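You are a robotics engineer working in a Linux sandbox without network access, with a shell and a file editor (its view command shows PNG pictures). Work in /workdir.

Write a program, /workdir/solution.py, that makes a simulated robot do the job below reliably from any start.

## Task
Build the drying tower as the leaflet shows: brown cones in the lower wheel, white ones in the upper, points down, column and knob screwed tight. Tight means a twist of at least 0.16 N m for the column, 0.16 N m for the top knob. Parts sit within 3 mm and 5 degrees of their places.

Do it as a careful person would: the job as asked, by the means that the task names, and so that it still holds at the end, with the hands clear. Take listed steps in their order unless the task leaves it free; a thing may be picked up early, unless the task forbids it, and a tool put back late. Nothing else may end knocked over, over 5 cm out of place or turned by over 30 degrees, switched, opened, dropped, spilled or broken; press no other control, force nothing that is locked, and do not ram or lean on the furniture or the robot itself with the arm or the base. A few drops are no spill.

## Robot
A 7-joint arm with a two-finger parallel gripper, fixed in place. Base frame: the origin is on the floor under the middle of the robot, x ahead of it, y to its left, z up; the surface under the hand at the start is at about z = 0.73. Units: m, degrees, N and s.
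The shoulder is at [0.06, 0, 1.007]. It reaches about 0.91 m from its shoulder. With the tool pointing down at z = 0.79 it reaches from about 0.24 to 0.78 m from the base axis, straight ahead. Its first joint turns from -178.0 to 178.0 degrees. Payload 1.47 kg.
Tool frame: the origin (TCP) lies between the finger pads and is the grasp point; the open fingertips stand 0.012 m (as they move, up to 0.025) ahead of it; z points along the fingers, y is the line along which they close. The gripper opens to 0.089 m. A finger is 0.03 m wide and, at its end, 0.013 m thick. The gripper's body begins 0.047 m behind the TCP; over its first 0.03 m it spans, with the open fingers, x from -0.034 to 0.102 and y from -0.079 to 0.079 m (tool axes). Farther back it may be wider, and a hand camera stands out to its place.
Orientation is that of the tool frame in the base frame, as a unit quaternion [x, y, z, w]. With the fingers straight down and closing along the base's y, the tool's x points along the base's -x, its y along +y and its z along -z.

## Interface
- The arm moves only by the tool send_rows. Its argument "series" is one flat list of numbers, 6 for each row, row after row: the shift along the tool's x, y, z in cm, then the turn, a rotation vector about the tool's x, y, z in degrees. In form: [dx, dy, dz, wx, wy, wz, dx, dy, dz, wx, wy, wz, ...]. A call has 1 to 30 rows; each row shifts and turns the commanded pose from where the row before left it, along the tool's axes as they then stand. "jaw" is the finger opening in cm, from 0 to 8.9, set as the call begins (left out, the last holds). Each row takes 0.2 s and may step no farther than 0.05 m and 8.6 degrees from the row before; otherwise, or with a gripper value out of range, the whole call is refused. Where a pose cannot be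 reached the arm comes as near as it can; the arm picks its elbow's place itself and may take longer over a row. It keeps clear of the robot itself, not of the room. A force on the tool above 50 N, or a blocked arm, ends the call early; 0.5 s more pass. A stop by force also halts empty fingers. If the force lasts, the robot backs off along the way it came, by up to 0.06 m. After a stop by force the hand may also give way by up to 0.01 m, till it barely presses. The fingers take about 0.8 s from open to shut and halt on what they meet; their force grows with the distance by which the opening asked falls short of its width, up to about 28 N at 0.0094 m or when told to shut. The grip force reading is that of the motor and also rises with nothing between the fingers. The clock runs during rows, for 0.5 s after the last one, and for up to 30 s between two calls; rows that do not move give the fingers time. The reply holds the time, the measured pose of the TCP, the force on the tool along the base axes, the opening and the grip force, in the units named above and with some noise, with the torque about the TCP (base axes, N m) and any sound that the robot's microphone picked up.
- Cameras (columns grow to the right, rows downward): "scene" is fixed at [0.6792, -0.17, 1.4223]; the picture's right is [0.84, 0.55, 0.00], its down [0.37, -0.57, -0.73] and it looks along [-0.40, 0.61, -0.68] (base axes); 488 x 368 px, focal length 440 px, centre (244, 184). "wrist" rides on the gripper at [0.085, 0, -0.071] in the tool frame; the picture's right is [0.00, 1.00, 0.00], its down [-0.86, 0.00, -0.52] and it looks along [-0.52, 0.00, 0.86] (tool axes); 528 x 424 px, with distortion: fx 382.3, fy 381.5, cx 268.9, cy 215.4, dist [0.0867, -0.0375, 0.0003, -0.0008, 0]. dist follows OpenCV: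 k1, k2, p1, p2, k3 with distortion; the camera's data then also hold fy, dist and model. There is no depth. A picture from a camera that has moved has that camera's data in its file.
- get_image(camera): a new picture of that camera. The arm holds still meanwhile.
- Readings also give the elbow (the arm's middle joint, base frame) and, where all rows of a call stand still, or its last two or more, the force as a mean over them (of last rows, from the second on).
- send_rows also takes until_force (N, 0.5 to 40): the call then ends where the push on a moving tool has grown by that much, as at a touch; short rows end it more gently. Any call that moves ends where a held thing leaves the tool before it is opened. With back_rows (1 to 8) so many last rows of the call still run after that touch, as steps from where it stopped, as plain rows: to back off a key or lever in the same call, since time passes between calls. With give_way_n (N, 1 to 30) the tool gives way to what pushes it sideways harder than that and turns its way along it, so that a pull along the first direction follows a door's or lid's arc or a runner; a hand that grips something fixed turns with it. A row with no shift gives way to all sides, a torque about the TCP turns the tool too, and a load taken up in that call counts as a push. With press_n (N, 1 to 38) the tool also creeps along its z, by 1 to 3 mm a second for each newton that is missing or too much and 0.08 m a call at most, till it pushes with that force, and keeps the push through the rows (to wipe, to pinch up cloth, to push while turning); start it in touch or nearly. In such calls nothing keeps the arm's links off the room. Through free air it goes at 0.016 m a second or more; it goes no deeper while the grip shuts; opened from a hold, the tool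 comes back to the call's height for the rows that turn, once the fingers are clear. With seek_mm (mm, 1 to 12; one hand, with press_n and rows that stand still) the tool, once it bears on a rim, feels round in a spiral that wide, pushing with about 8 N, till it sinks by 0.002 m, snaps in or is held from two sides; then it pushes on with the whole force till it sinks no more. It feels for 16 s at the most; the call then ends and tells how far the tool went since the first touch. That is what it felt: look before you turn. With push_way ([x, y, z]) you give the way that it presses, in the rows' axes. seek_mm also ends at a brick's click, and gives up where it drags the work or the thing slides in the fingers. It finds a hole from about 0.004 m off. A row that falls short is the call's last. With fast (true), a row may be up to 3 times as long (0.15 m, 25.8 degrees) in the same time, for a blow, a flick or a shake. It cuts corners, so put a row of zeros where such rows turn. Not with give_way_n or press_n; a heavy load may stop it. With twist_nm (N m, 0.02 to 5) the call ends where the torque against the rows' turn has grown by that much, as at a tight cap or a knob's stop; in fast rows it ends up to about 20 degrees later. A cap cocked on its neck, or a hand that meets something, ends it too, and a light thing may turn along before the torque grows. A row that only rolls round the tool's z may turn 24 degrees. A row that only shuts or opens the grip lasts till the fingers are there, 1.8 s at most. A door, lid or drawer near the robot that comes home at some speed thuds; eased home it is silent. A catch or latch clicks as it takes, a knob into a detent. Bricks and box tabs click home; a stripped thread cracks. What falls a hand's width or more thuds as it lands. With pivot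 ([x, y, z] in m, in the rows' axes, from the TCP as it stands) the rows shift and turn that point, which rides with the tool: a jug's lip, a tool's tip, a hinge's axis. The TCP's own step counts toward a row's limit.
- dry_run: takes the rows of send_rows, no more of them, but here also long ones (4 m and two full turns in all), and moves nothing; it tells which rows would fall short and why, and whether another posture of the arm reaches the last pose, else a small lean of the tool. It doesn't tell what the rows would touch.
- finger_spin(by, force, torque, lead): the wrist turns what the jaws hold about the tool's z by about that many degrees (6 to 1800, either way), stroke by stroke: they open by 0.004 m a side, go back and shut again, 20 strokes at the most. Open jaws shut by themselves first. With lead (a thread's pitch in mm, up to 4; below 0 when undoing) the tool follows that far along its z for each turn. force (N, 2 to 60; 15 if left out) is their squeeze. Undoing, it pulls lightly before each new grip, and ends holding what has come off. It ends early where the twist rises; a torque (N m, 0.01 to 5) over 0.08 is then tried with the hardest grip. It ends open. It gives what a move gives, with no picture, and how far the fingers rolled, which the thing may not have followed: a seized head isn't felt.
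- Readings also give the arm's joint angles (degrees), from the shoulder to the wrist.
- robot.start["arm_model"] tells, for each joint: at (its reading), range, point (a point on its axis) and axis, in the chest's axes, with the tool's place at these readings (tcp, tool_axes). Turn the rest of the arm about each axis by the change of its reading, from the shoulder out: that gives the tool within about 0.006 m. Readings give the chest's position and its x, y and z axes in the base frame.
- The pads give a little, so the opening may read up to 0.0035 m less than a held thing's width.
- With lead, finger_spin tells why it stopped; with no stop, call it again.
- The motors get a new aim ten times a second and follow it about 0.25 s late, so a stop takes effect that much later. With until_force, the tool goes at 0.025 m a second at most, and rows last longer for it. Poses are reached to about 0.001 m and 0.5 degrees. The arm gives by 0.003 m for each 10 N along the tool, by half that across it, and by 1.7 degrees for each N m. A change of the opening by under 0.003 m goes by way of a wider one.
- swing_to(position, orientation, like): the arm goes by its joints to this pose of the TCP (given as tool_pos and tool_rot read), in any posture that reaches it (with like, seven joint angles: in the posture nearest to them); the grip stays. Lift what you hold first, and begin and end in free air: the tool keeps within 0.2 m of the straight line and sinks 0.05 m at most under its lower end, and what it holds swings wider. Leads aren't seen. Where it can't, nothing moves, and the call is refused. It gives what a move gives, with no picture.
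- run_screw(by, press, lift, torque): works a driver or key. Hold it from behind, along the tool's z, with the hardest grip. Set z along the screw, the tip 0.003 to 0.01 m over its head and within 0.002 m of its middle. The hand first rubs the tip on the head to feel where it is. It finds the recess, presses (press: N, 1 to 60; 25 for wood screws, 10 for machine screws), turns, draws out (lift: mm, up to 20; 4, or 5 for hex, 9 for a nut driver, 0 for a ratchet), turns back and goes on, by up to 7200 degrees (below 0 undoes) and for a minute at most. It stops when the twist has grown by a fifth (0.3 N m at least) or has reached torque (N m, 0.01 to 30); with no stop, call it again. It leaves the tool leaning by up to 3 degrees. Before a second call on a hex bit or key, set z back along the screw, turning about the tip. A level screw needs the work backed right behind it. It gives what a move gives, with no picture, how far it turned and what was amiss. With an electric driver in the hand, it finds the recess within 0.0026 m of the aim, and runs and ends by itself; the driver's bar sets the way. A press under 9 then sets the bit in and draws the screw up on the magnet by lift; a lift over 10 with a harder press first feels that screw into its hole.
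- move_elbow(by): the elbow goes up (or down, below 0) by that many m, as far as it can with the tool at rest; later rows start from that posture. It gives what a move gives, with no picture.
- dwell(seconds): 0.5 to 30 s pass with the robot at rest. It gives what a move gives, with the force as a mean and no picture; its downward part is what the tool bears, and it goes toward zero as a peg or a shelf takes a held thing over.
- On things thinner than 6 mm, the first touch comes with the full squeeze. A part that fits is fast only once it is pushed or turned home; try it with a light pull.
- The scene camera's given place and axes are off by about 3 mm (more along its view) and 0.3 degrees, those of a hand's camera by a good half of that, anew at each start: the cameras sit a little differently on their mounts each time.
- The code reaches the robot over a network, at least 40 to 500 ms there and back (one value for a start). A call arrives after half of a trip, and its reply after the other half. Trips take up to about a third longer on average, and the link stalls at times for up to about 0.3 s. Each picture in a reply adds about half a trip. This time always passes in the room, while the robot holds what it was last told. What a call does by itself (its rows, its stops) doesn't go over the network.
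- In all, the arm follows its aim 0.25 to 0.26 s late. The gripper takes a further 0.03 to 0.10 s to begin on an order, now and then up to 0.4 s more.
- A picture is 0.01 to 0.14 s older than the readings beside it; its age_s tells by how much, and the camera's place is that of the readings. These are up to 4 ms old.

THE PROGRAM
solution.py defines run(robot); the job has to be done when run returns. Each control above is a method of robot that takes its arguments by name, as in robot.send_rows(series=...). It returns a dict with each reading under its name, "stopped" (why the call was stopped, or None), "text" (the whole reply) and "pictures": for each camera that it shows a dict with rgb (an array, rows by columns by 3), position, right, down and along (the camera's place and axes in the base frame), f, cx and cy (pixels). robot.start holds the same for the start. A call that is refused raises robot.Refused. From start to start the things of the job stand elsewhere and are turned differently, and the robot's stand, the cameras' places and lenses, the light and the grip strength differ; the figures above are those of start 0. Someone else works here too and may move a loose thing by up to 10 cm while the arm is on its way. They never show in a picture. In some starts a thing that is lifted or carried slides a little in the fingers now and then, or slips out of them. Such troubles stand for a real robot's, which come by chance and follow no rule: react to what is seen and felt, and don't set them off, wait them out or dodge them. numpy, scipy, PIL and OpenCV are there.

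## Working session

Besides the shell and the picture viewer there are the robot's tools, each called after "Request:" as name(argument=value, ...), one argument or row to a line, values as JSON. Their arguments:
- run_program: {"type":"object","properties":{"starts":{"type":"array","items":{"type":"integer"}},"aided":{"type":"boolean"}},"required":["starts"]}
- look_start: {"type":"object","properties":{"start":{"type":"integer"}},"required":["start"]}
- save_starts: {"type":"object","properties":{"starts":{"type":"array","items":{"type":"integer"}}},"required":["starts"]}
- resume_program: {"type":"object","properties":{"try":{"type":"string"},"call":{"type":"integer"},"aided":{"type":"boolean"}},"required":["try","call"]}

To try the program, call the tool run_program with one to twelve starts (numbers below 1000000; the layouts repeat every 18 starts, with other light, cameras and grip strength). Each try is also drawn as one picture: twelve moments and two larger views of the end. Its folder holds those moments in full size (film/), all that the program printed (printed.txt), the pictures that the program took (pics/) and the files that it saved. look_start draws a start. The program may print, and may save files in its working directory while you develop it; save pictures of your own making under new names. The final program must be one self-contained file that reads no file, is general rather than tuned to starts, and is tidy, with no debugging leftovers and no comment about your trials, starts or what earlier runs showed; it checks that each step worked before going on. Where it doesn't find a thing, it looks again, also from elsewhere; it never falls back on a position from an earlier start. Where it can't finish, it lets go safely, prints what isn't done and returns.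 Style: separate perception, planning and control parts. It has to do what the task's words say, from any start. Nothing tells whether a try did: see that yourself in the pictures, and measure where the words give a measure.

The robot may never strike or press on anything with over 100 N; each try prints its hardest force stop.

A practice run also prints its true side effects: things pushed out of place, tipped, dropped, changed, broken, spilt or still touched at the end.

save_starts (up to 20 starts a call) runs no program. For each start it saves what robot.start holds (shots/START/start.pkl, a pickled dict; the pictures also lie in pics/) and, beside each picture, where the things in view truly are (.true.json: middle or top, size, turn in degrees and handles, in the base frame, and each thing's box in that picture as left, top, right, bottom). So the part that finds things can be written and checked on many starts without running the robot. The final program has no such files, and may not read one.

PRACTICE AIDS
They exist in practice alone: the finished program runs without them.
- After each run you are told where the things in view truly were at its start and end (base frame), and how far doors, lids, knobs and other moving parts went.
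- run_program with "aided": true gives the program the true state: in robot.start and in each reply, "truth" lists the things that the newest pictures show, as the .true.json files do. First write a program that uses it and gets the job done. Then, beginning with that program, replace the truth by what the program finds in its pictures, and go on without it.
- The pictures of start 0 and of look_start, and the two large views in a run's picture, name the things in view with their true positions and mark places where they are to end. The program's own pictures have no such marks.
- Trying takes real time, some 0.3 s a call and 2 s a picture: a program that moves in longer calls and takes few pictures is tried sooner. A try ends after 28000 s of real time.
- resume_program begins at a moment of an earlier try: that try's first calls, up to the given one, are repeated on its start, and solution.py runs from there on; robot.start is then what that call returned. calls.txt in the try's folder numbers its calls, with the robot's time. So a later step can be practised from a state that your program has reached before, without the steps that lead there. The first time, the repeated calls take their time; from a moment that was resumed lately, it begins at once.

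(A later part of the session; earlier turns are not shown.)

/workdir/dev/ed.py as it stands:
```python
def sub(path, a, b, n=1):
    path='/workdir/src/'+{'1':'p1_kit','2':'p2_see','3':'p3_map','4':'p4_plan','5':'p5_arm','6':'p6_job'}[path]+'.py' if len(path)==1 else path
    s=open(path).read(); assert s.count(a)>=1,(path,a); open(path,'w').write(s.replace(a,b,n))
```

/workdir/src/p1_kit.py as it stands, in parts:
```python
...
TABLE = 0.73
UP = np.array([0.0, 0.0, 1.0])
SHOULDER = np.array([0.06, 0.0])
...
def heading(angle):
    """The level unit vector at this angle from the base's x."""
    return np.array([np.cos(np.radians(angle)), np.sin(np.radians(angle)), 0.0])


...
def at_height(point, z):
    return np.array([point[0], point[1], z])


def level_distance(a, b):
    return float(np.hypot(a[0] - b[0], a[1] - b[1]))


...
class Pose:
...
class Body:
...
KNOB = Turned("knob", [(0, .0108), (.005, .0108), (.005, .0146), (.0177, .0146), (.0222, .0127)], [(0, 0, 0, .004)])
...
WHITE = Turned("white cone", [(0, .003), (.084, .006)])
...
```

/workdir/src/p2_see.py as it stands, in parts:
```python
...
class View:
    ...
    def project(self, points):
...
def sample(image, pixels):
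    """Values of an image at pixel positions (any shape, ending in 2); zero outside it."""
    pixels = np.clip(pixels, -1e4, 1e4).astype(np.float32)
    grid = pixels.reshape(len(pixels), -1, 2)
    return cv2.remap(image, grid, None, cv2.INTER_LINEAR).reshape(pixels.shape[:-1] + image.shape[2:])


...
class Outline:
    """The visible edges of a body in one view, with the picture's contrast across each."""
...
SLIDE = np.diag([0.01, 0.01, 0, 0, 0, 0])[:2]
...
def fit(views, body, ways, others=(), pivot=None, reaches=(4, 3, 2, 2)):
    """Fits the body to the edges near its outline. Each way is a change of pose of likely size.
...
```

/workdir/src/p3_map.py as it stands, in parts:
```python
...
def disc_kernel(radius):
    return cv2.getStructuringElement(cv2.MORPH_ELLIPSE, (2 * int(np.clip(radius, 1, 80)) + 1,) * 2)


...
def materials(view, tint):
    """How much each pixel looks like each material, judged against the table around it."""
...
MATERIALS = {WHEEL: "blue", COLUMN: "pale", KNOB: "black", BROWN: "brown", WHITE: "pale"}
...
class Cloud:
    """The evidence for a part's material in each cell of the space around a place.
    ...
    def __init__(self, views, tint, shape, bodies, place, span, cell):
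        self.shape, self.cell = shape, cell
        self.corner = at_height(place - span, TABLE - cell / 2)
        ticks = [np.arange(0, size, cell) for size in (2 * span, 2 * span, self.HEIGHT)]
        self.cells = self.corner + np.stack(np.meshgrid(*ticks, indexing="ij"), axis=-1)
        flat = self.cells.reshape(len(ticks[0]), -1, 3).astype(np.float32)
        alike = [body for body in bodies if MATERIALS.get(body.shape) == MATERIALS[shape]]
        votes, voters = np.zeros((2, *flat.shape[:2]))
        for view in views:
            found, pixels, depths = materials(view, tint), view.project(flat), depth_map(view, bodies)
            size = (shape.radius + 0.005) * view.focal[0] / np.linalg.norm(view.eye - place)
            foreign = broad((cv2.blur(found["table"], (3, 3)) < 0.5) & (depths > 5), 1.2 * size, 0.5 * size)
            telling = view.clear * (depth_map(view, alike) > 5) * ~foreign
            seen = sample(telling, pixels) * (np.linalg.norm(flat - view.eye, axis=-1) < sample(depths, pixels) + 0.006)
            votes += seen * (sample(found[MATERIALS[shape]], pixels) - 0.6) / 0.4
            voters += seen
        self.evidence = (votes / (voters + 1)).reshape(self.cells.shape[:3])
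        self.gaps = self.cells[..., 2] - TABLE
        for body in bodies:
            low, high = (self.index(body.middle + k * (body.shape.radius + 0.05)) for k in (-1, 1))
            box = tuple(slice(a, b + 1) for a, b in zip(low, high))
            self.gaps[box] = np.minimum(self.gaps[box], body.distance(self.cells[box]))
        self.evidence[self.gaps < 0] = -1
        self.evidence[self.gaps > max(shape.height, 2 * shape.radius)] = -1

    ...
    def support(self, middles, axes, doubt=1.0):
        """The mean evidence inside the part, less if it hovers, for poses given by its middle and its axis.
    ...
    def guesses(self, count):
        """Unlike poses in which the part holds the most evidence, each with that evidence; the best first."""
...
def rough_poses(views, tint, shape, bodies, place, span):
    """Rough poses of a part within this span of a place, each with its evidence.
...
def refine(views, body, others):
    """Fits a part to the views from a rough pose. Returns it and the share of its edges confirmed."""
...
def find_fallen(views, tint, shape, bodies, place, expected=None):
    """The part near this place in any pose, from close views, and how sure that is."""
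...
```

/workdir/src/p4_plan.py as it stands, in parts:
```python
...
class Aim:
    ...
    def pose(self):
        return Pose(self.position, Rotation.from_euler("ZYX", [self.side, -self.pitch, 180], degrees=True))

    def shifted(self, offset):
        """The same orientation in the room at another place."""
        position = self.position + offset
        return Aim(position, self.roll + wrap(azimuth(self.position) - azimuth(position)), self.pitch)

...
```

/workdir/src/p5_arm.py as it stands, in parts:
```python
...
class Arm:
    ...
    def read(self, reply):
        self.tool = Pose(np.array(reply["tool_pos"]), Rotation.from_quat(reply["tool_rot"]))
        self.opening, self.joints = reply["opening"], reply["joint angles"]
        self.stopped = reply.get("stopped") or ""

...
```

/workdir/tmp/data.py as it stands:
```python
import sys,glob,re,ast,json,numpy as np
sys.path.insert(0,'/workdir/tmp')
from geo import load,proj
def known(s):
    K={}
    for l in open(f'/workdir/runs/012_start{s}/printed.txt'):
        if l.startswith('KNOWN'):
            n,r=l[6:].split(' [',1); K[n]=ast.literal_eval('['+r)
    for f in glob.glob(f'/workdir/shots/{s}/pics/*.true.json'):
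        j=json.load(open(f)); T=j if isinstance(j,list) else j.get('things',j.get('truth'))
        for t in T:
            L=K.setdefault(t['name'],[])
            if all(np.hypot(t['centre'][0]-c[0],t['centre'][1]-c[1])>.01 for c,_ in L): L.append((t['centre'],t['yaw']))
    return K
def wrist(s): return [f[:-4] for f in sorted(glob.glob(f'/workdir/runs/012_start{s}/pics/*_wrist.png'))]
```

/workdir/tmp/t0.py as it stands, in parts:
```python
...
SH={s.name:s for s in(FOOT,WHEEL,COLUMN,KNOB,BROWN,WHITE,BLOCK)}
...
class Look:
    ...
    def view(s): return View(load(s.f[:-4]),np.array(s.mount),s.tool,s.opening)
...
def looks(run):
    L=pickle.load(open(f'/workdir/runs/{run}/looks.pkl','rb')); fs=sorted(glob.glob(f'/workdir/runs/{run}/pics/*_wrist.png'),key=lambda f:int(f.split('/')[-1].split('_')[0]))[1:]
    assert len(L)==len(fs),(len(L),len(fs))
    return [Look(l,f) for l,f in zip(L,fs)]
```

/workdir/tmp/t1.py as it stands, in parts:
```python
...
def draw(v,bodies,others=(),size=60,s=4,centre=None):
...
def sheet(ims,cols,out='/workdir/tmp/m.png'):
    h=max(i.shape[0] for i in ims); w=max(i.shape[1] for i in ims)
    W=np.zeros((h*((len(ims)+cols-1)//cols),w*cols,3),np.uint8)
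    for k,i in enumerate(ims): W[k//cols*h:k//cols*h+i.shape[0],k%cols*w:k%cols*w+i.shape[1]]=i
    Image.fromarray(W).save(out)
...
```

View /workdir/runs/029_start50/film.png

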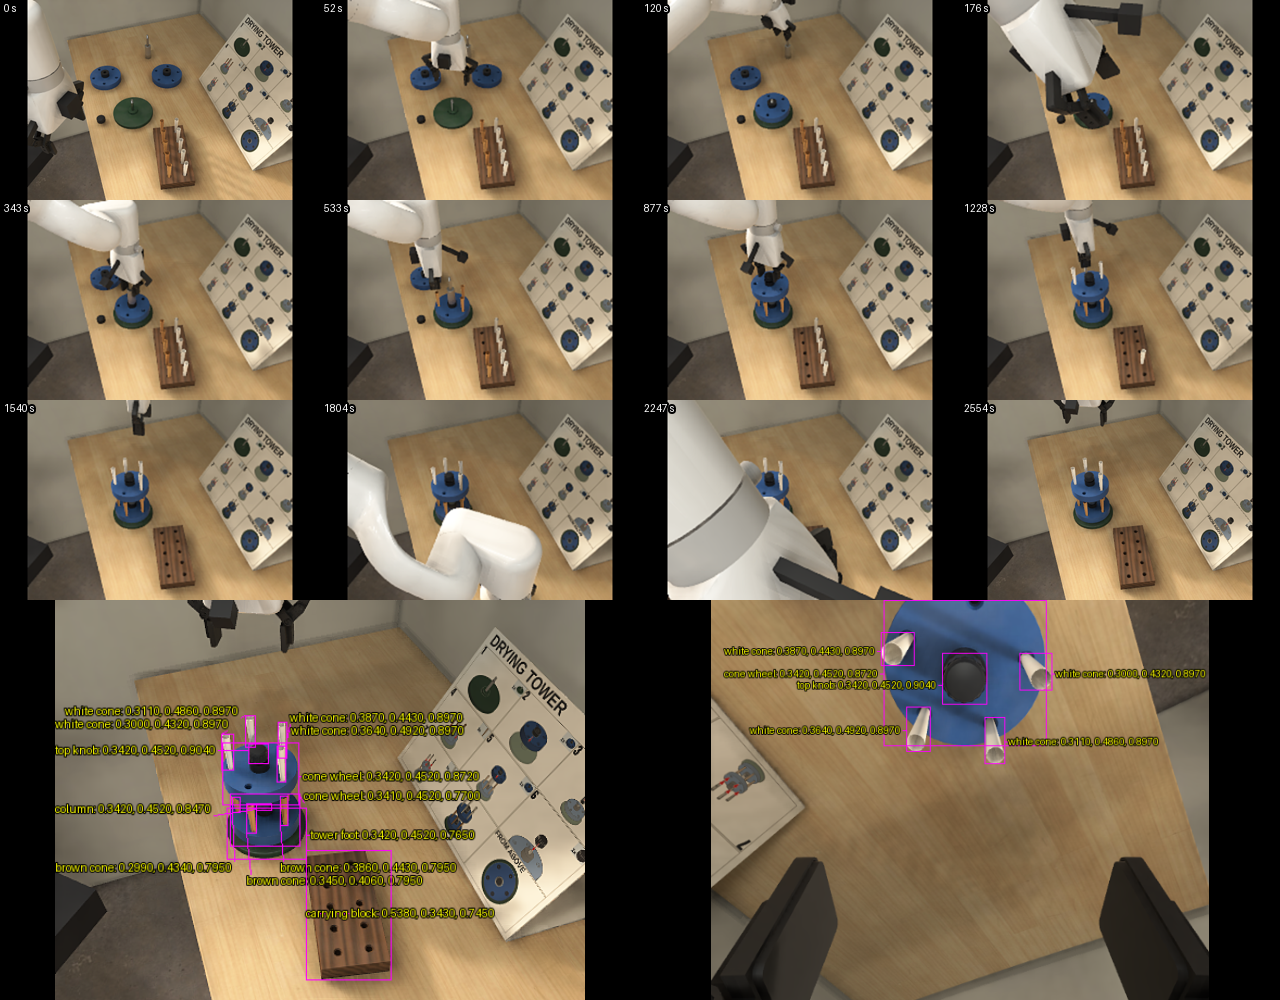

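```bash
cd /workdir; grep -n -A32 "#29[0-9] .*take white" runs/029_start50/dev.log | cut -c1-260 | head -60; cat tmp/t0.py tmp/t1.py; ls runs/029_start50/pics | wc -l
```

```text
123:#294 t=906.5 cpu=145 take white cone(0.62@43 z50) lean 0 r=0.620 roll=0 pitch=0 J=[34, 12, 27, 99, -6, 70, 4]
124-  locate white cone share 0.84 moved [-0.9 -0.5  0. ] 0.0 err [-1.7 -0.7  0. ] lean 0.0/0
125-  locate white cone share 0.75 moved [ 0.1 -0.3  0. ] 0.0 err [-1.6 -1.   0. ] lean 0.0/0
126-#303 !!! SETBACK the part slipped in the fingers
127-#303 t=924.9 cpu=146 recover  J=[30, 36, 17, 86, -12, 60, 7]
128-#304 t=926.0 cpu=146 lay_down  J=[30, 36, 17, 86, -12, 60, 7]
129-#309 t=944.3 cpu=149 survey    J=[7, 37, 7, 92, -5, 52, 3]
130-  surveyed True 3 carry(0.59@36 z0) foot(0.53@58 z0) missing ['white cone']
131-  hints cpu=159 (0.61@13 z42)
132-#317 t=956.9 cpu=159 look_for white cone (0.61@13 z42) J=[18, -13, -1, 105, 0, 58, 0]
133-  fallen white cone(0.43@3 z6) lean 85 share 0.26 err [-163.9 -111.   -35.6] lean 85.3/0
134-#330 t=998.5 cpu=178 survey    J=[-7, 32, 26, 90, -15, 62, -125]
135-  surveyed True 6 carry(0.59@36 z-0) foot(0.53@58 z0) missing ['white cone']
136-  hints cpu=200 (0.61@13 z43)
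137-#338 t=1025.7 cpu=200 survey    J=[91, -44, 2, 127, 2, 65, -1]
138-  surveyed True 10 carry(0.59@36 z0) foot(0.53@58 z0) missing ['white cone']
139-  hints cpu=225 (0.61@13 z38)
140-#347 t=1060.6 cpu=225 take white cone(0.61@39 z50) lean 0 r=0.614 roll=15 pitch=0 J=[1, 7, -2, 83, 0, 59, 0]
141-  locate white cone share 0.82 moved [0.9 1.3 0. ] 0.0 err [0.1 1.6 0. ] lean 0.0/0
142-  locate white cone share 0.72 moved [-1.3 -1.6  0. ] 0.0 err [-1.1  0.1  0. ] lean 0.0/0
143-#354 t=1104.5 cpu=228 mount white cone J=[27, 35, 15, 88, -10, 59, -9]
144-  held white cone at [-1.   0.  90.2] same o=0.0115 err [-0.5 -0.2  0.3] lean 0.0/0
145-  tower share 0.79 moved [0. 0. 0.] [ 0.  -1.3] err [-0.6 -0.8  0. ] lean 0.0/0 yaw 0.2
146-  lowered high=0.1 r=0.578 roll=-0 pitch=-0 off [ 0.6 -0.1  0. ]
147-  tower share 0.70 moved [0. 0. 0.] [ 0.  -0.1] err [-0.6 -0.8  0. ] lean 0.0/0 yaw 0.1
148-  seated white cone share 0.86 dz 5.6 lean 2.1 err [-0.4 -0.5  0. ] lean 0.0/0
149-  NOT IN PLACE
150-  tower share 0.64 moved [0. 0. 0.] [0.  0.2] err [-0.6 -0.8  0. ] lean 0.0/0 yaw 0.3
151-  seated white cone share 0.89 dz 1.7 lean 0.3 err [-0.5 -0.4  0. ] lean 0.0/0
152-#379 t=1151.0 cpu=235 take white cone(0.61@36 z50) lean 0 r=0.610 roll=-90 pitch=0 J=[67, 19, -11, 86, 4, 75, 132]
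153-  locate white cone share 0.88 moved [ 0.7 -1.6  0. ] 0.0 err [-0.  -1.6  0. ] lean 0.0/0
154-  locate white cone share 0.72 moved [-1.5  2.9  0. ] 0.0 err [-1.5  1.3  0. ] lean 0.0/0
155-#387 t=1171.0 cpu=237 mount white cone J=[46, 34, -13, 89, 9, 58, 85]
exec(open('/workdir/tmp/t1.py').read())
import pickle
SH={s.name:s for s in(FOOT,WHEEL,COLUMN,KNOB,BROWN,WHITE,BLOCK)}
def up(p): return p and Pose(np.array(p[0]),Rotation.from_quat(p[1]))
def ub(b): return b and Body(SH[b[0]],up(b[1]))
class Look:
    def __init__(s,l,f):
        s.__dict__.update(l); s.f=f; s.tool=up(l['tool']); s.held=ub(l['held']); s.loose=[ub(b) for b in l['loose']]
        s.tower=l['tower'] and Tower(np.array(l['tower'][0]),l['tower'][1],l['tower'][2])
    def view(s): return View(load(s.f[:-4]),np.array(s.mount),s.tool,s.opening)
    @property
    def bodies(s): return (s.tower.bodies if s.tower else [])+s.loose
def looks(run):
    L=pickle.load(open(f'/workdir/runs/{run}/looks.pkl','rb')); fs=sorted(glob.glob(f'/workdir/runs/{run}/pics/*_wrist.png'),key=lambda f:int(f.split('/')[-1].split('_')[0]))[1:]
    assert len(L)==len(fs),(len(L),len(fs))
    return [Look(l,f) for l,f in zip(L,fs)]
import sys,time; sys.path.insert(0,'/workdir/tmp')
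from data import *
from PIL import Image
for p in ('p1_kit','p2_see','p3_map','p4_plan'): exec(open(f'/workdir/src/{p}.py').read())
np.set_printoptions(precision=1,suppress=True,linewidth=200)
CAM=Pose(np.array([.085,0,-.071]),Rotation.from_matrix(np.column_stack([[0,1,0],[-.8566,0,-.516],[-.516,0,.8566]])))
def view(f,o):
    c=load(f); v=View(c); return View(c,tool=v.given*CAM.inverse(),opening=o)
def draw(v,bodies,others=(),size=60,s=4,centre=None):
    b=bodies[0]; u=v.project(b.point(b.shape.height/2)) if centre is None else np.array(centre); x0,y0=np.round(u).astype(int)-size
    M=np.float32([[s,0,-x0*s+(s-1)/2],[0,s,-y0*s+(s-1)/2]])
    im=cv2.warpAffine((255*(v.image/255)**.7).astype(np.uint8),M,(2*size*s,2*size*s),flags=cv2.INTER_CUBIC)
    for b in bodies:
        o=Outline(v,b,others,2)
        if len(o.local)==0: continue
        off,w=o.peaks()
        for p,d,k in zip(o.pixels,off,w):
            q=((p-[x0,y0])*s+(s-1)/2).round().astype(int); cv2.circle(im,tuple(map(int,q)),1,(0,255,0) if abs(d)<1 and k>.5 else (255,0,0),-1)
    return im
def sheet(ims,cols,out='/workdir/tmp/m.png'):
    h=max(i.shape[0] for i in ims); w=max(i.shape[1] for i in ims)
    W=np.zeros((h*((len(ims)+cols-1)//cols),w*cols,3),np.uint8)
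    for k,i in enumerate(ims): W[k//cols*h:k//cols*h+i.shape[0],k%cols*w:k%cols*w+i.shape[1]]=i
    Image.fromarray(W).save(out)
S13=[18,19,21,23,25,27,28,31,32,33,34,35]
def run13(s,mount=np.zeros(6)):
    j=json.load(open(f'/workdir/runs/013_start{s}/log.json')); fs=sorted(glob.glob(f'/workdir/runs/013_start{s}/pics/*_wrist.png'))[1:]
    V={}
    for f,l in zip(fs,j['log']): V.setdefault(l['tag'],[]).append(View(load(f[:-4]),mount,Pose(np.array(l['pos']),Rotation.from_quat(l['rot'])),l['opening']))
    return V,j['K']
def tb(t,sh,z=.73): return Body(sh,Pose(at_height(t['centre'],z),about_z(t['yaw'])))
420
```

```bash
cd /workdir; cat src/p2*.py
```

```text
# ======================================================================================
# Perception
# ======================================================================================

class View:
    """One picture with its camera. The mount is the camera's offset from its given pose."""

    def __init__(self, picture, mount=np.zeros(6), tool=None, opening=None):
        self.image = cv2.GaussianBlur(np.asarray(picture["rgb"], np.float32), (0, 0), 0.7)
        self.focal = np.array([picture["f"], picture.get("fy", picture["f"])])
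        self.centre = np.array([picture["cx"], picture["cy"]])
        self.distortion = picture.get("dist", [0.0] * 5)
        axes = np.column_stack([picture["right"], picture["down"], picture["along"]])
        self.given = Pose(np.array(picture["position"], float), Rotation.from_matrix(axes))
        self.tool = tool
        self.remount(mount)
        self.clear = np.zeros(self.image.shape[:2], np.float32)
        self.clear[3:-3, 3:-3] = 1
        if tool is not None:
            for box in finger_boxes(opening):
                corners = self.project(tool.apply(list(itertools.product(*box))))
                hull = cv2.convexHull(np.round(corners).astype(np.int32))
                cv2.fillConvexPoly(self.clear, hull, 0)
                cv2.polylines(self.clear, [hull], True, 0, 7 if mount.any() else 25)

    def remount(self, mount):
        pose = self.given * Pose(mount[:3], Rotation.from_rotvec(mount[3:]))
        self.eye, self.axes = pose.position, pose.rotation.as_matrix()

    def project(self, points):
        local = (points - self.eye) @ self.axes
        depth = np.maximum(local[..., 2], 1e-3)
        x, y = local[..., 0] / depth, local[..., 1] / depth
        k1, k2, p1, p2, k3 = self.distortion
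        r2 = np.minimum(x * x + y * y, 1.5)
        gain = 1 + r2 * (k1 + r2 * (k2 + r2 * k3))
        bent = np.stack([x * gain + 2 * p1 * x * y + p2 * (r2 + 2 * x * x),
                         y * gain + 2 * p2 * x * y + p1 * (r2 + 2 * y * y)], axis=-1)
        return bent * self.focal + self.centre


def sample(image, pixels):
    """Values of an image at pixel positions (any shape, ending in 2); zero outside it."""
    pixels = np.clip(pixels, -1e4, 1e4).astype(np.float32)
    grid = pixels.reshape(len(pixels), -1, 2)
    return cv2.remap(image, grid, None, cv2.INTER_LINEAR).reshape(pixels.shape[:-1] + image.shape[2:])


def in_sight(view, points, bodies):
    """Which points neither the fingers nor any of the bodies hide."""
    free = sample(view.clear, view.project(points)) > 0.99
    rays = unit(view.eye - points)
    along = points[:, None] + rays[:, None] * np.arange(0.002, 0.2, 0.003)[:, None]
    for body in bodies:
        middle = body.point(body.shape.height / 2) - points
        near = np.linalg.norm(np.cross(middle, rays), axis=1) < np.hypot(body.shape.radius, body.shape.height / 2)
        near &= free
        if near.any():
            free[near] = body.distance(along[near]).min(axis=1) > -0.0002
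    return free


class Outline:
    """The visible edges of a body in one view, with the picture's contrast across each."""

    STEP = 0.5

    def __init__(self, view, body, others, reach):
        self.view = view
        local, tangents = body.shape.edges(body.pose.inverse().apply(view.eye))
        points = body.pose.apply(local)
        keep = in_sight(view, points, [body, *others])
        self.local, points = local[keep], points[keep]
        self.pixels = view.project(points)
        self.offsets = np.arange(-reach - 1, reach + 1.01, self.STEP)
        if not keep.any():
            self.normals, self.contrast = self.pixels, np.zeros((0, len(self.offsets)))
            return
        along = unit(view.project(points + 1e-4 * body.pose.rotation.apply(tangents[keep])) - self.pixels)
        self.normals = along[:, ::-1] * [1, -1]
        line = self.pixels[:, None] + self.normals[:, None] * self.offsets[:, None]
        colours = sum(sample(view.image, line + k * along[:, None]) for k in (-1, 0, 1)) / 3
        if body.shape is BROWN and body.pose.lean > 20:
            # On the table a brown cone stands out less than its shadow, so only the hue counts.
            light = colours.mean(axis=2, keepdims=True)
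            colours = 128 + 450 * (colours - light) / (light + 20)
        slope = np.linalg.norm(np.gradient(colours, self.STEP, axis=1), axis=2)
        self.contrast = slope / (colours.mean(axis=(1, 2))[:, None] + 30) * (sample(view.clear, line) > 0.99)

    def moved(self, pose):
        """How far each edge point moves across its edge, in pixels, if the body has this pose."""
        return ((self.view.project(pose.apply(self.local)) - self.pixels) * self.normals).sum(axis=1)

    def agreement(self, moves):
        """Summed contrast for each column of edge movements."""
        scaled = self.contrast / (self.contrast.max(axis=1, keepdims=True) + 0.04)
        index = np.round((moves - self.offsets[0]) / self.STEP).astype(int)
        return np.take_along_axis(scaled, np.clip(index, 0, len(self.offsets) - 1), axis=1).sum(axis=0)

    def peaks(self):
        """Offset of the likeliest edge from each point, and how much that edge counts."""
        left, middle, right = self.contrast[:, :-2], self.contrast[:, 1:-1], self.contrast[:, 2:]
        nearness = np.exp(-(self.offsets[1:-1] / self.offsets[-1]) ** 2)
        merit = middle * nearness * (middle > left) * (middle >= right) * (left > 0) * (right > 0)
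        rows, best = np.arange(len(merit)), merit.argmax(axis=1)
        a, b, c = left[rows, best], middle[rows, best], right[rows, best]
        offset = self.offsets[1:-1][best] + self.STEP * np.clip((c - a) / (4 * b - 2 * a - 2 * c + 1e-9), -1, 1)
        return offset, (merit[rows, best] > 0) * b ** 2 / (b ** 2 + 0.04 ** 2)


def nudged(pose, change, pivot):
    """The pose shifted by change[:3] and turned by the rotation vector change[3:] about the pivot."""
    turn = Rotation.from_rotvec(change[3:])
    return Pose(pivot + turn.apply(pose.position - pivot) + change[:3], turn * pose.rotation)


SLIDE = np.diag([0.01, 0.01, 0, 0, 0, 0])[:2]
SLIDE_AND_SPIN = np.diag([0.01, 0.01, 0, 0, 0, 0.3])[[0, 1, 5]]
ANY_WAY = np.diag([0.01, 0.01, 0.01, 0.2, 0.2, 0.2])


def search(views, body, ways, extent, others=(), pivot=None, reach=24):
    """The best match of the body's edges on a grid of changes: each way, times -extent to extent."""
    pivot = body.position if pivot is None else pivot
    grid = np.array(list(itertools.product(np.linspace(-extent, extent, 41), repeat=len(ways))))
    total = np.zeros(len(grid))
    for view in views:
        outline = Outline(view, body, others, reach)
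        if len(outline.local):
            rates = np.column_stack([outline.moved(nudged(body.pose, 0.01 * way, pivot)) / 0.01 for way in ways])
            total += outline.agreement(rates @ grid.T)
    best = grid[np.argmax(total - 1e-3 * np.abs(grid).sum(axis=1))]
    return replace(body, pose=nudged(body.pose, best @ ways, pivot))


def fit(views, body, ways, others=(), pivot=None, reaches=(4, 3, 2, 2)):
    """Fits the body to the edges near its outline. Each way is a change of pose of likely size.

    Returns the fitted body and the share of its visible edges that the pictures confirm.
    """
    pivot = body.position if pivot is None else pivot
    start, amounts, share = body.pose, np.zeros(len(ways)), 0.0
    for reach in reaches:
        outlines = [o for o in (Outline(v, body, others, reach) for v in views) if len(o.local)]
        if sum(len(o.local) for o in outlines) < 12:
            return body, 0.0
        offsets, weights = map(np.concatenate, zip(*(o.peaks() for o in outlines)))
        trials = [nudged(start, (amounts + 0.01 * e) @ ways, pivot) for e in np.eye(len(ways))]
        rates = np.column_stack([np.concatenate([o.moved(p) for o in outlines]) / 0.01 for p in trials])
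        step = np.zeros(len(ways))
        for _ in range(6):
            trust = weights / (1 + ((rates @ step - offsets) / (0.35 * reach)) ** 2) ** 2
            step = np.linalg.solve(rates.T @ (trust[:, None] * rates) + np.eye(len(ways)),
                                   rates.T @ (trust * offsets) - amounts)
        amounts += step
        body = replace(body, pose=nudged(start, amounts @ ways, pivot))
        share = float(np.mean(weights * (np.abs(rates @ step - offsets) < 1.0)))
    return body, share


def calibrate(sightings):
    """The hand camera's offset from its given pose, from views of upright bodies on the table.

    Each sighting is a body and the views that show it. The offset is zero if too few edges were found.
    """
    marks = []
    for number, (body, views) in enumerate(sightings):
        for view in views:
            single = search([view], body, SLIDE, 1.2, reach=32)
            single, share = fit([view], single, ANY_WAY[[0, 1, 2, 5]])
            outline = Outline(view, single, (), 2)
            if share > 0.35 and len(outline.local) > 60:
                offsets, weights = outline.peaks()
                marks.append((number, view, single.pose.rotation.apply(outline.local), outline.normals,
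                              outline.pixels + outline.normals * offsets[:, None], np.sqrt(weights)))
    if len(marks) < 4:
        return np.zeros(6)
    scale = np.array([0.003] * 3 + [0.004] * 3)

    def misfit(values):
        errors = [values[:6]]
        for number, view, points, normals, pixels, weights in marks:
            view.remount(values[:6] * scale)
            place = sightings[number][0].position + 0.003 * np.append(values[6 + 2 * number:][:2], 0)
            errors.append(((view.project(points + place) - pixels) * normals).sum(axis=1) * weights)
        return np.concatenate(errors)

    return least_squares(misfit, np.zeros(6 + 2 * len(sightings)), loss="soft_l1", f_scale=0.5).x[:6] * scale
```

```bash
cd /workdir; cat > tmp/x1.py <<'E'
exec(open('/workdir/tmp/t0.py').read())
L=looks('029_start50'); V=[l for l in L if 317<l.n<=330]
print([(l.n,l.tag) for l in V])
for l in V: print([ (t['centre'],t['tilt']) for t in l.truth if t['name']=='white cone'], l.tool.position)
sheet([l.view.image.astype(np.uint8) for l in V],2)
E
python tmp/x1.py; sed -n 296,312p runs/029_start50/calls.txt | cut -c1-250
```

```text
[(320, ['hunt', 'look_for', 'inspect']), (322, ['hunt', 'look_for', 'inspect']), (326, ['hunt', 'look_for', 'inspect']), (330, ['hunt', 'look_for', 'inspect'])]
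[([0.657, 0.133, 0.772], 0), ([0.537, 0.387, 0.78], 0), ([0.557, 0.355, 0.78], 0), ([0.577, 0.323, 0.78], 0), ([0.597, 0.291, 0.78], 0)] [0.6 0.1 0.9]
[([0.657, 0.133, 0.772], 0), ([0.537, 0.387, 0.78], 0), ([0.557, 0.355, 0.78], 0), ([0.577, 0.323, 0.78], 0), ([0.597, 0.291, 0.78], 0)] [0.7 0.1 0.9]
[([0.657, 0.133, 0.772], 0), ([0.537, 0.387, 0.78], 0), ([0.557, 0.355, 0.78], 0), ([0.577, 0.323, 0.78], 0), ([0.597, 0.291, 0.78], 0)] [0.7 0.1 0.9]
[([0.657, 0.133, 0.772], 0), ([0.537, 0.387, 0.78], 0), ([0.557, 0.355, 0.78], 0), ([0.577, 0.323, 0.78], 0), ([0.597, 0.291, 0.78], 0)] [0.6 0.1 0.9]
296 912.0 s swing_to
297 915.0 s send_rows
298 915.2 s get_image
299 917.0 s send_rows
300 921.4 s send_rows
301 921.7 s get_image
302 923.3 s send_rows
303 924.9 s send_rows
304 926.0 s send_rows
305 930.1 s send_rows
306 934.9 s send_rows
307 941.3 s send_rows
308 942.5 s send_rows
309 944.3 s send_rows
310 947.5 s send_rows
311 949.1 s send_rows
312 951.3 s swing_to
```

View /workdir/tmp/m.png

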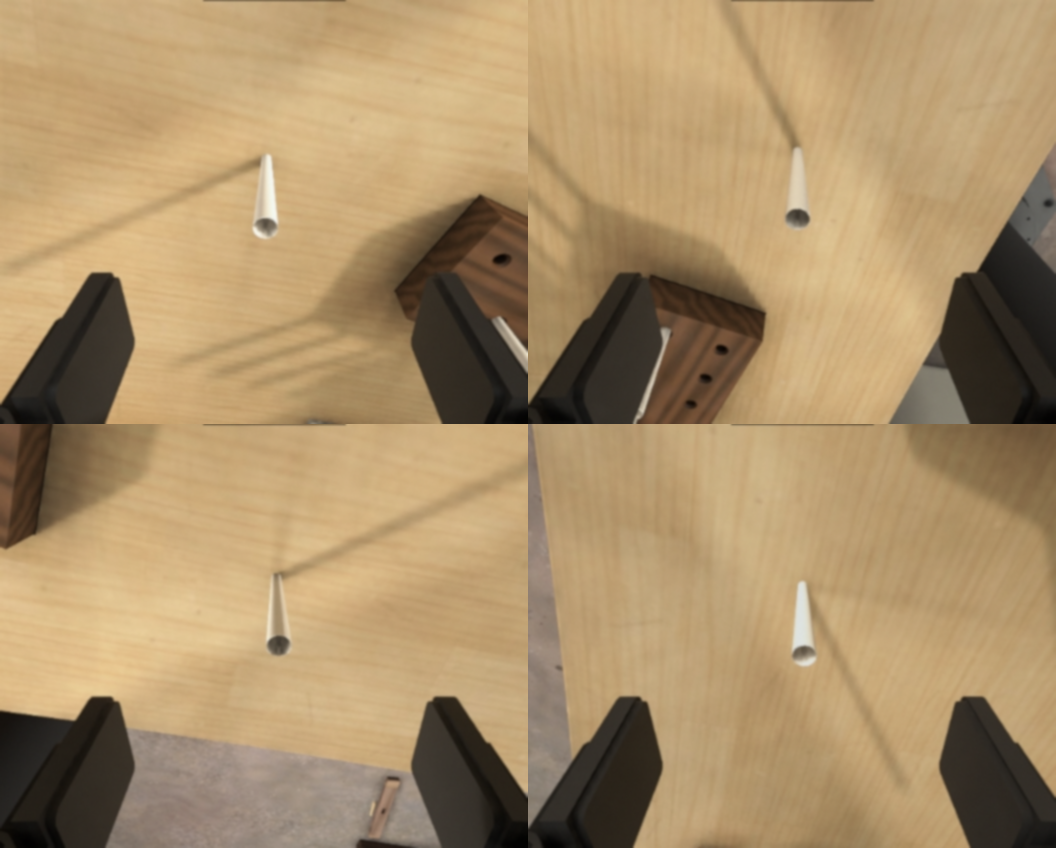

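```bash
cd /workdir; cat >> tmp/x1.py <<'E'
views=[l.view for l in V]; l=V[0]; tint=l.tint; print(tint)
place=at_height(SHOULDER,TABLE+.042)+.61*heading(13)
R=rough_poses(views,tint,WHITE,l.bodies,place,.11)
for e,b in R: print(round(e,2),b.middle*1e3,b.pose.lean)
C=Cloud(views,tint,WHITE,l.bodies,place,.11,.0025)
for e,b in C.guesses(8): print('g',round(e,2),b.middle*1e3,b.pose.lean)
true=Body(WHITE,Pose(np.array([.657,.133,.73])))
print(C.support(true.middle,UP), refine(views,true,l.bodies)[1])
ims=[]
for v in views:
    m=materials(v,tint); u=v.project(true.middle).astype(int); s=np.s_[u[1]-70:u[1]+70,u[0]-50:u[0]+50]
    ims+= [cv2.resize(x,None,fx=2,fy=2) for x in [v.image[s].astype(np.uint8)]+[np.dstack([m[k][s]*255]*3).astype(np.uint8) for k in ('pale','white','table')]]
sheet(ims,8)
E
python tmp/x1.py | tail -16
```

```text
[([0.657, 0.133, 0.772], 0), ([0.537, 0.387, 0.78], 0), ([0.557, 0.355, 0.78], 0), ([0.577, 0.323, 0.78], 0), ([0.597, 0.291, 0.78], 0)] [0.6 0.1 0.9]
(np.float32(0.17675924), np.float32(-0.3385067))
0.46 [494.2  13.7 747.5] 95.46090465116086
0.46 [534.9 -27.6 744.6] 93.64094723589382
0.46 [513.3 -57.9 744.4] 93.12238753102044
0.46 [391.7 -13.7 747.4] 95.1908439106943
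0.46 [473.1 -63.1 746.8] 95.57783685178036
g 0.46 [494.2  13.7 747.5] 95.46090465116086
g 0.46 [534.9 -27.6 744.6] 93.64094723589382
g 0.46 [513.3 -57.9 744.4] 93.12238753102044
g 0.46 [391.7 -13.7 747.4] 95.1908439106943
g 0.46 [473.1 -63.1 746.8] 95.57783685178036
g 0.46 [544.   46.4 770.4] 139.44266931939484
g 0.45 [442.9  35.8 755.8] 110.91600816339827
g 0.44 [528.5  46.1 769.7] 135.61660474697032
0.195735652372241 0.6298843622207642
```

View /workdir/tmp/m.png

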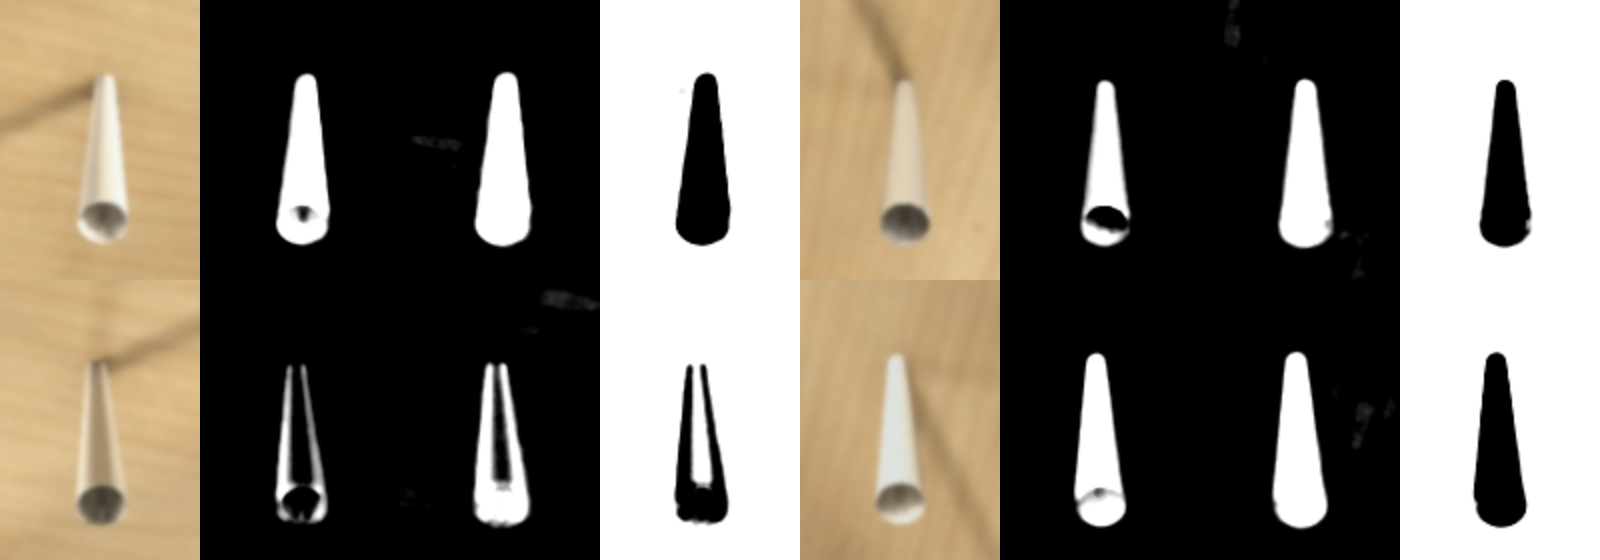

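```bash
cd /workdir; python - <<'E'
exec(open('/workdir/dev/ed.py').read())
sub('3','''            votes += seen * (sample(found[MATERIALS[shape]], pixels) - 0.6) / 0.4
            voters += seen
        self.evidence = (votes / (voters + 1)).reshape(self.cells.shape[:3])
''','''            material = cv2.morphologyEx(found[MATERIALS[shape]], cv2.MORPH_CLOSE, disc_kernel(0.003 * scale))
            votes += seen * (sample(material, pixels) - 0.6) / 0.4
            voters += seen
        evidence = (votes / (np.maximum(voters, 3) + 1)).reshape(self.cells.shape[:3])
        self.evidence = np.pad(evidence[1:-1, 1:-1, 1:-1], 1, constant_values=-0.5)
''')
sub('3','''            size = (shape.radius + 0.005) * view.focal[0] / np.linalg.norm(view.eye - place)
''','''            scale = view.focal[0] / np.linalg.norm(view.eye - place)
            size = (shape.radius + 0.005) * scale
''')
E
cat > tmp/x2.py <<'E'
exec(open('/workdir/tmp/t0.py').read())
import re
NAMES={'wheel':'cone wheel','knob':'top knob'}
def cases(run):
    L=looks(run); log=open(f'/workdir/runs/{run}/dev.log').read()
    marks=[(int(m[1]),SH[m[2]],at_height(SHOULDER,TABLE+float(m[5])/1e3)+float(m[3])*heading(float(m[4]))) for m in re.finditer(r'#(\d+) t=\S+ cpu=\d+ look_for (wheel|column|knob|brown cone|white cone) \(([\d.]+)@(-?\d+) z(-?\d+)\)',log)]
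    for n,shape,place in marks:
        V=[l for l in L if l.n>n][:4]
        if len(V)==4 and all('look_for' in l.tag for l in V): yield n,shape,place,V
if __name__=='__main__':
  for run in sys.argv[1:]:
    for n,shape,place,V in cases(run):
        l=V[0]; t0=time.time(); b,sure=find_fallen([x.view for x in V],l.tint,shape,l.bodies,place)
        T=[t for x in V for t in x.truth if t['name']==NAMES.get(shape.name,shape.name) and all(np.linalg.norm(o.middle-t['centre'])>.008 for o in l.bodies if o.shape is shape) and level_distance(t['centre'],place)<.13]
        t=T[0] if T else None
        print(run,n,shape.name,f'{time.time()-t0:.0f}s','TRUE' if t else 'none',f'sure {sure:.2f}',b and (f'err {(b.middle-t["centre"])*1e3} lean {b.pose.lean:.0f}/{t["tilt"]}' if t else f'at {b.middle*1e3} lean {b.pose.lean:.0f}'),flush=True)
E
python tmp/x2.py 029_start50 029_start39
```

```text
029_start50 78 column 23s TRUE sure 0.55 err [-1.2  0.3  0.3] lean 0/0
029_start50 317 white cone 5s TRUE sure 0.63 err [-1.5 -0.5  0. ] lean 0/0
029_start50 438 white cone 4s none sure 0.00 None
029_start50 447 white cone 4s none sure 0.00 None
029_start50 464 white cone 4s none sure 0.00 None
029_start50 497 white cone 5s TRUE sure 0.69 err [-1.2 -0.4  0. ] lean 0/0
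029_start50 513 white cone 4s none sure 0.00 None
029_start50 572 white cone 4s none sure 0.00 None
029_start50 595 white cone 3s none sure 0.00 None
029_start50 620 white cone 5s TRUE sure 0.53 err [-1.4 -0.3  0. ] lean 0/0
029_start50 645 white cone 4s none sure 0.00 None
029_start50 673 white cone 3s none sure 0.00 None
029_start50 696 white cone 3s none sure 0.00 None
029_start50 705 white cone 3s none sure 0.00 None
029_start50 726 white cone 5s TRUE sure 0.66 err [-1.4 -0.4  0. ] lean 0/0
029_start50 742 white cone 3s none sure 0.00 None
029_start50 777 white cone 3s none sure 0.00 None
029_start50 800 white cone 4s none sure 0.00 None
029_start50 831 white cone 5s TRUE sure 0.40 err [-3.   0.7  6.3] lean 0/0
029_start50 859 white cone 4s none sure 0.00 None
029_start39 57 wheel 3s TRUE sure 0.82 err [-0.3 -0.2  0. ] lean 0/0
```

```bash
cd /workdir; cat > tmp/x3.py <<'E'
exec(open('/workdir/tmp/t0.py').read())
L=looks('029_start50'); k=[i for i,l in enumerate(L) if l.n>554][0]
b=L[k].loose[-1]; print(b.middle,b.pose.lean,L[k].tag)
V=L[k-4:k]; print([l.n for l in V])
sheet([draw(l.view,[b],l.bodies,size=110,s=2) for l in V],4)
print([fit([l.view],b,SLIDE*.001,l.bodies)[1] for l in V],[len(Outline(l.view,b,l.bodies,2).local) for l in V])
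E
python tmp/x3.py
```

```text
[0.4 0.5 0.9] 53.76231572394984 ['take', 'close_on', 'confirm']
[531, 538, 546, 554]
[0.7983614802360535, 0.0, 0.0, 0.17486393451690674] [115, 0, 0, 34]
```

View /workdir/tmp/m.png

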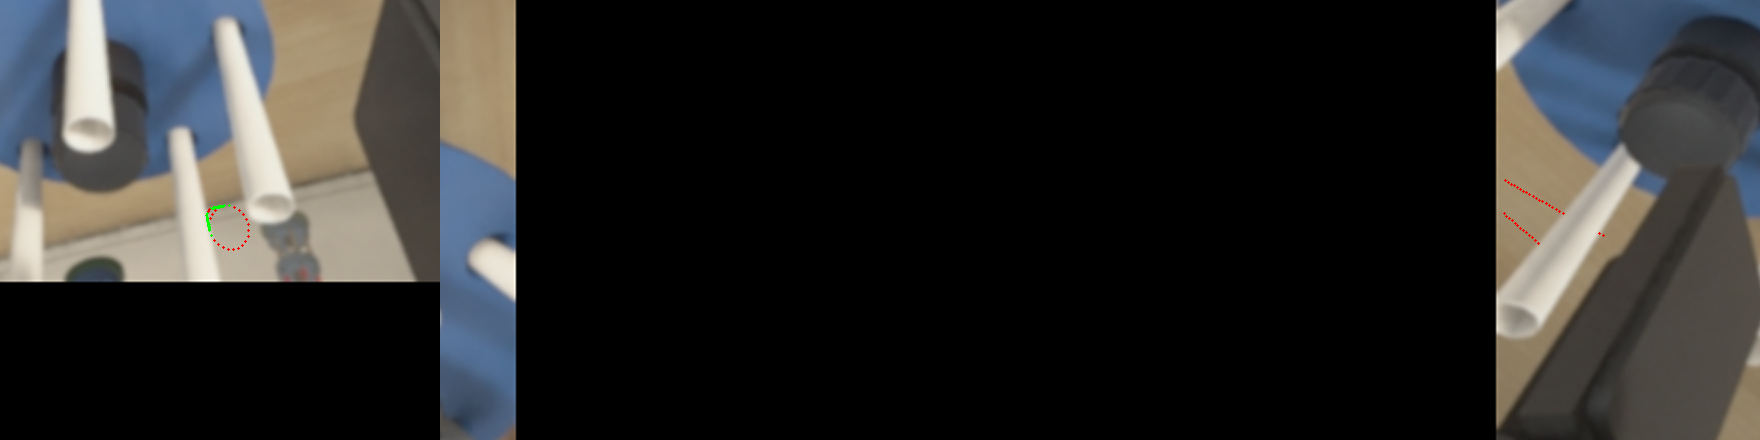

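```bash
cd /workdir; python - <<'E'
import re,glob,numpy as np,collections
n=collections.Counter()
for f in sorted(glob.glob('runs/02[0-9]*/dev.log')):
    for l in open(f):
        m=re.match(r'  held (.*?) at \[(.*?)\] (same|MOVED \[(.*?)\]).* err \[(.*?)\] lean (\S+)/(\S+)',l)
        if not m: continue
        e=np.array(m[5].split(),float); mv=np.array(m[4].split(),float) if m[4] else np.zeros(3); n[m[1]]+=1
        if abs(e[2])>1.4 or abs(mv[2])>1.4 or np.hypot(*e[:2])>2.3 or abs(float(m[6])-float(m[7]))>2.5: print(f[5:17],l.strip()[:170])
print(n)
E
grep -A8 "mount knob" runs/029_start{39,42}/dev.log | cut -c1-330
```

```text
028_start2/d held brown cone at [-60.4   0.   49.2] MOVED [-0.8  0.  -1.2] turn [ 0.  -1.2 -0. ] o=0.0114 err [ 0.3  0.8 -1.5] lean 1.0/0
028_start2/d held white cone at [ 0.3 -0.  89.8] same o=0.0112 err [-1.1 -1.  -3.6] lean 0.3/0
028_start2/d held white cone at [ 0.3 -0.  89.8] same o=0.0112 err [-1.  -1.5 -4. ] lean 0.3/0
028_start3/d held column at [-46.8   0.   37.8] MOVED [ 4.2  0.  -1.3] turn [-0.   0.3 -0. ] o=0.0247 err [-0.3 -2.1  3.2] lean 0.2/0
028_start3/d held column at [-46.6   0.   38.9] MOVED [ 0.2 -0.   1.1] turn [-0.   1.2 -0. ] o=0.0247 err [-0.3 -2.3  2.6] lean 1.5/0
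028_start3/d held column at [-46.6   0.   38.9] same o=0.0247 err [-1.3 -2.4  3.3] lean 1.2/1
028_start3/d held column at [-46.6   0.   38.9] same o=0.0247 err [-0.7 -2.1  2.9] lean 1.2/0
028_start3/d held brown cone at [-59.    0.   50.4] same o=0.0106 err [ 0.7  0.8 -4.5] lean 0.1/1
028_start3/d held brown cone at [-58.6  -0.   50.9] MOVED [ 0.3 -0.   0.5] turn [-0.   0.5  0. ] o=0.0106 err [ 0.3  0.3 -8.6] lean 0.6/0
028_start3/d held brown cone at [-57.9  -0.   52.2] MOVED [ 0.7 -0.   1.2] turn [0.  1.2 0. ] o=0.0106 err [ 1.3  0.4 -7.8] lean 1.2/0
029_start39/ held knob at [ 0.5 -0.  29.5] MOVED [-0. -0. -3.] turn [-0.  0.  0.] o=0.0297 err [0.2 0.2 3. ] lean 0.2/0
029_start40/ held brown cone at [-1.2 -0.  90.4] same o=0.0117 err [-1.4 -2.1  0.6] lean 0.2/0
029_start40/ held white cone at [-0.3 -0.  89.5] same o=0.0114 err [-1.9 -1.5  0.4] lean 0.2/0
029_start40/ held white cone at [-0.3  0.  89.9] same o=0.0116 err [-0.8 -2.4  0.6] lean 0.1/0
029_start42/ held knob at [ 0.  -0.  29.8] MOVED [ 0.  -0.  -1.8] turn [-0.  0. -0.] o=0.03 err [0.4 0.6 1.9] lean 0.1/0
029_start50/ held brown cone at [ 0.1 -0.  90.5] same o=0.0112 err [-1.1 -2.2  0.3] lean 0.2/0
029_start50/ held knob at [ 0.5 -0.  32.5] MOVED [-0.4 -0.  -2.1] turn [ 0. -0.  0.] o=0.0296 err [0.4 0.5 2.3] lean 0.1/0
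029_start53/ held column at [-0.5  0.  74.8] MOVED [0.  0.  1.6] turn [0. 0. 0.] o=0.0249 err [0.5 0.1 0.1] lean 0.3/0
Counter({'brown cone': 48, 'white cone': 35, 'column': 18, 'wheel': 17, 'knob': 8})
runs/029_start39/dev.log:#259 t=629.6 cpu=124 mount knob J=[66, 40, 13, 92, -11, 50, 6]
runs/029_start39/dev.log-  held knob at [ 0.5 -0.  29.5] MOVED [-0. -0. -3.] turn [-0.  0.  0.] o=0.0297 err [0.2 0.2 3. ] lean 0.2/0
runs/029_start39/dev.log-  tower share 0.78 moved [0. 0. 0.] [0.  0.4] err [-0.6 -0.4  0. ] lean 0.0/0 yaw 1.0
runs/029_start39/dev.log-  lowered high=11.0 r=0.412 roll=0 pitch=0 off [0.1 0.5 0. ]
runs/029_start39/dev.log-    #264 send_rows p=[0.1375, 0.4054, 0.9323] F=[-0.7, -0.7, 6.8] o=0.0297 J=[59, -9, 20, 133, 4, 56, -2] ['the tool went since the first touch: [0.0001, 0.0, -0.0001]']
runs/029_start39/dev.log-    #265 send_rows p=[0.1375, 0.4056, 0.9323] F=[0.1, -0.7, 1.5] o=0.0297 J=[58, -9, 20, 132, 4, 56, -2] ['the tool went since the first touch: [0.0, 0.0002, 0.0]', 'stopped in row 8: it sank and bears again, or is held from two sides; the commanded pose is now the measured one']
runs/029_start39/dev.log-#265 t=661.0 cpu=127 screw knob J=[58, -9, 20, 132, 4, 56, -2]
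runs/029_start39/dev.log-    #266 finger_spin p=[0.1373, 0.4057, 0.9302] F=[1.0, -0.6, 0.2] o=0.0452 J=[27, -13, 50, 132, 11, 57, 152] ['fingers rolled: 1060.0', 'strokes: 7']
runs/029_start39/dev.log-    #271 finger_spin p=[0.1377, 0.4056, 0.9276] F=[0.0, 0.5, -0.4] o=0.0449 J=[23, -13, 54, 132, 13, 58, 159] ['fingers rolled: 1070.0', 'strokes: 7']
--
runs/029_start42/dev.log:#248 t=593.4 cpu=103 mount knob J=[48, 45, 8, 81, -7, 54, -146]
runs/029_start42/dev.log-  held knob at [ 0.  -0.  29.8] MOVED [ 0.  -0.  -1.8] turn [-0.  0. -0.] o=0.03 err [0.4 0.6 1.9] lean 0.1/0
runs/029_start42/dev.log-  tower share 0.76 moved [0. 0. 0.] [0.  0.6] err [-0.2 -0.   0. ] lean 0.0/0 yaw 0.6
runs/029_start42/dev.log-  lowered high=9.9 r=0.483 roll=0 pitch=-0 off [ 0.4 -0.3  0. ]
runs/029_start42/dev.log-    #255 send_rows p=[0.386, 0.3564, 0.9317] F=[0.8, 1.5, 0.3] o=0.03 J=[57, 4, -10, 118, 1, 57, -1] ['the tool went since the first touch: [-0.0003, -0.0004, 0.0]', 'stopped in row 8: it sank and bears again, or is held from two sides; the commanded pose is now the measured one']
runs/029_start42/dev.log-#255 t=616.4 cpu=106 screw knob J=[57, 4, -10, 118, 1, 57, -1]
runs/029_start42/dev.log-    #256 finger_spin p=[0.386, 0.3565, 0.9283] F=[-0.3, -0.1, -0.2] o=0.0453 J=[37, 5, 11, 118, -2, 57, 152] ['fingers rolled: 1050.0', 'strokes: 7']
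runs/029_start42/dev.log-    #260 finger_spin p=[0.3865, 0.3566, 0.9249] F=[0.4, 0.5, 0.8] o=0.0449 J=[32, 5, 16, 118, -1, 57, 151] ['fingers rolled: 1050.0', 'strokes: 7']
runs/029_start42/dev.log-    #265 finger_spin p=[0.3867, 0.3571, 0.9244] F=[0.6, -0.2, -0.3] o=0.0449 J=[25, 6, 23, 118, -3, 57, -5] ['fingers rolled: 41.0', 'strokes: 2', 'stopped: the twist at the wrist rose to the torque asked for']
```

```bash
cd /workdir; cat > tmp/x4.py <<'E'
exec(open('/workdir/tmp/t0.py').read())
ims=[]
for s in (36,39,40,42,50,53):
    for l in looks(f'029_start{s}'):
        if l.tag[-1]=='check_hold' and l.held.shape is KNOB:
            v=l.view; b=Body(KNOB,l.tool*l.held.pose); t=[t for t in l.truth if t['name']=='top knob'][0]
            sh=[fit([v],Body(KNOB,b.pose.shifted(dz*1e-3*UP)),np.array([[0,0,.0002,0,0,0]]),l.bodies,None,(2,))[1] for dz in range(-5,6)]
            print(s,l.n,(b.middle-t['centre'])*1e3,np.round(np.array(sh)*100).astype(int)); ims.append(draw(v,[b],l.bodies,size=75,s=3))
sheet(ims,4)
E
python tmp/x4.py
```

```text
36 210 [ 0.  -0.2 -0.4] [15 16 22 31 39 49 36 14  9  8 19]
39 261 [0.2 0.2 0. ] [29 28  9 16 15 24 19 54 46  8  8]
40 195 [-1.  -1.7 -0.5] [ 7  9 13 10 46 51 35  5  6  9  3]
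42 252 [0.4 0.6 0.1] [24  5 14 12 21 34 49 41 15 10 14]
50 259 [0.4 0.5 0.1] [17 18 10  8  8 19 33 35 20 10 15]
50 275 [-0.6 -1.  -0.1] [19 10 13 27 34 38 32 19 15  6 11]
53 182 [ 0.7  0.2 -0.7] [16 19  9 28 36 54 31 13 12 10 24]
```

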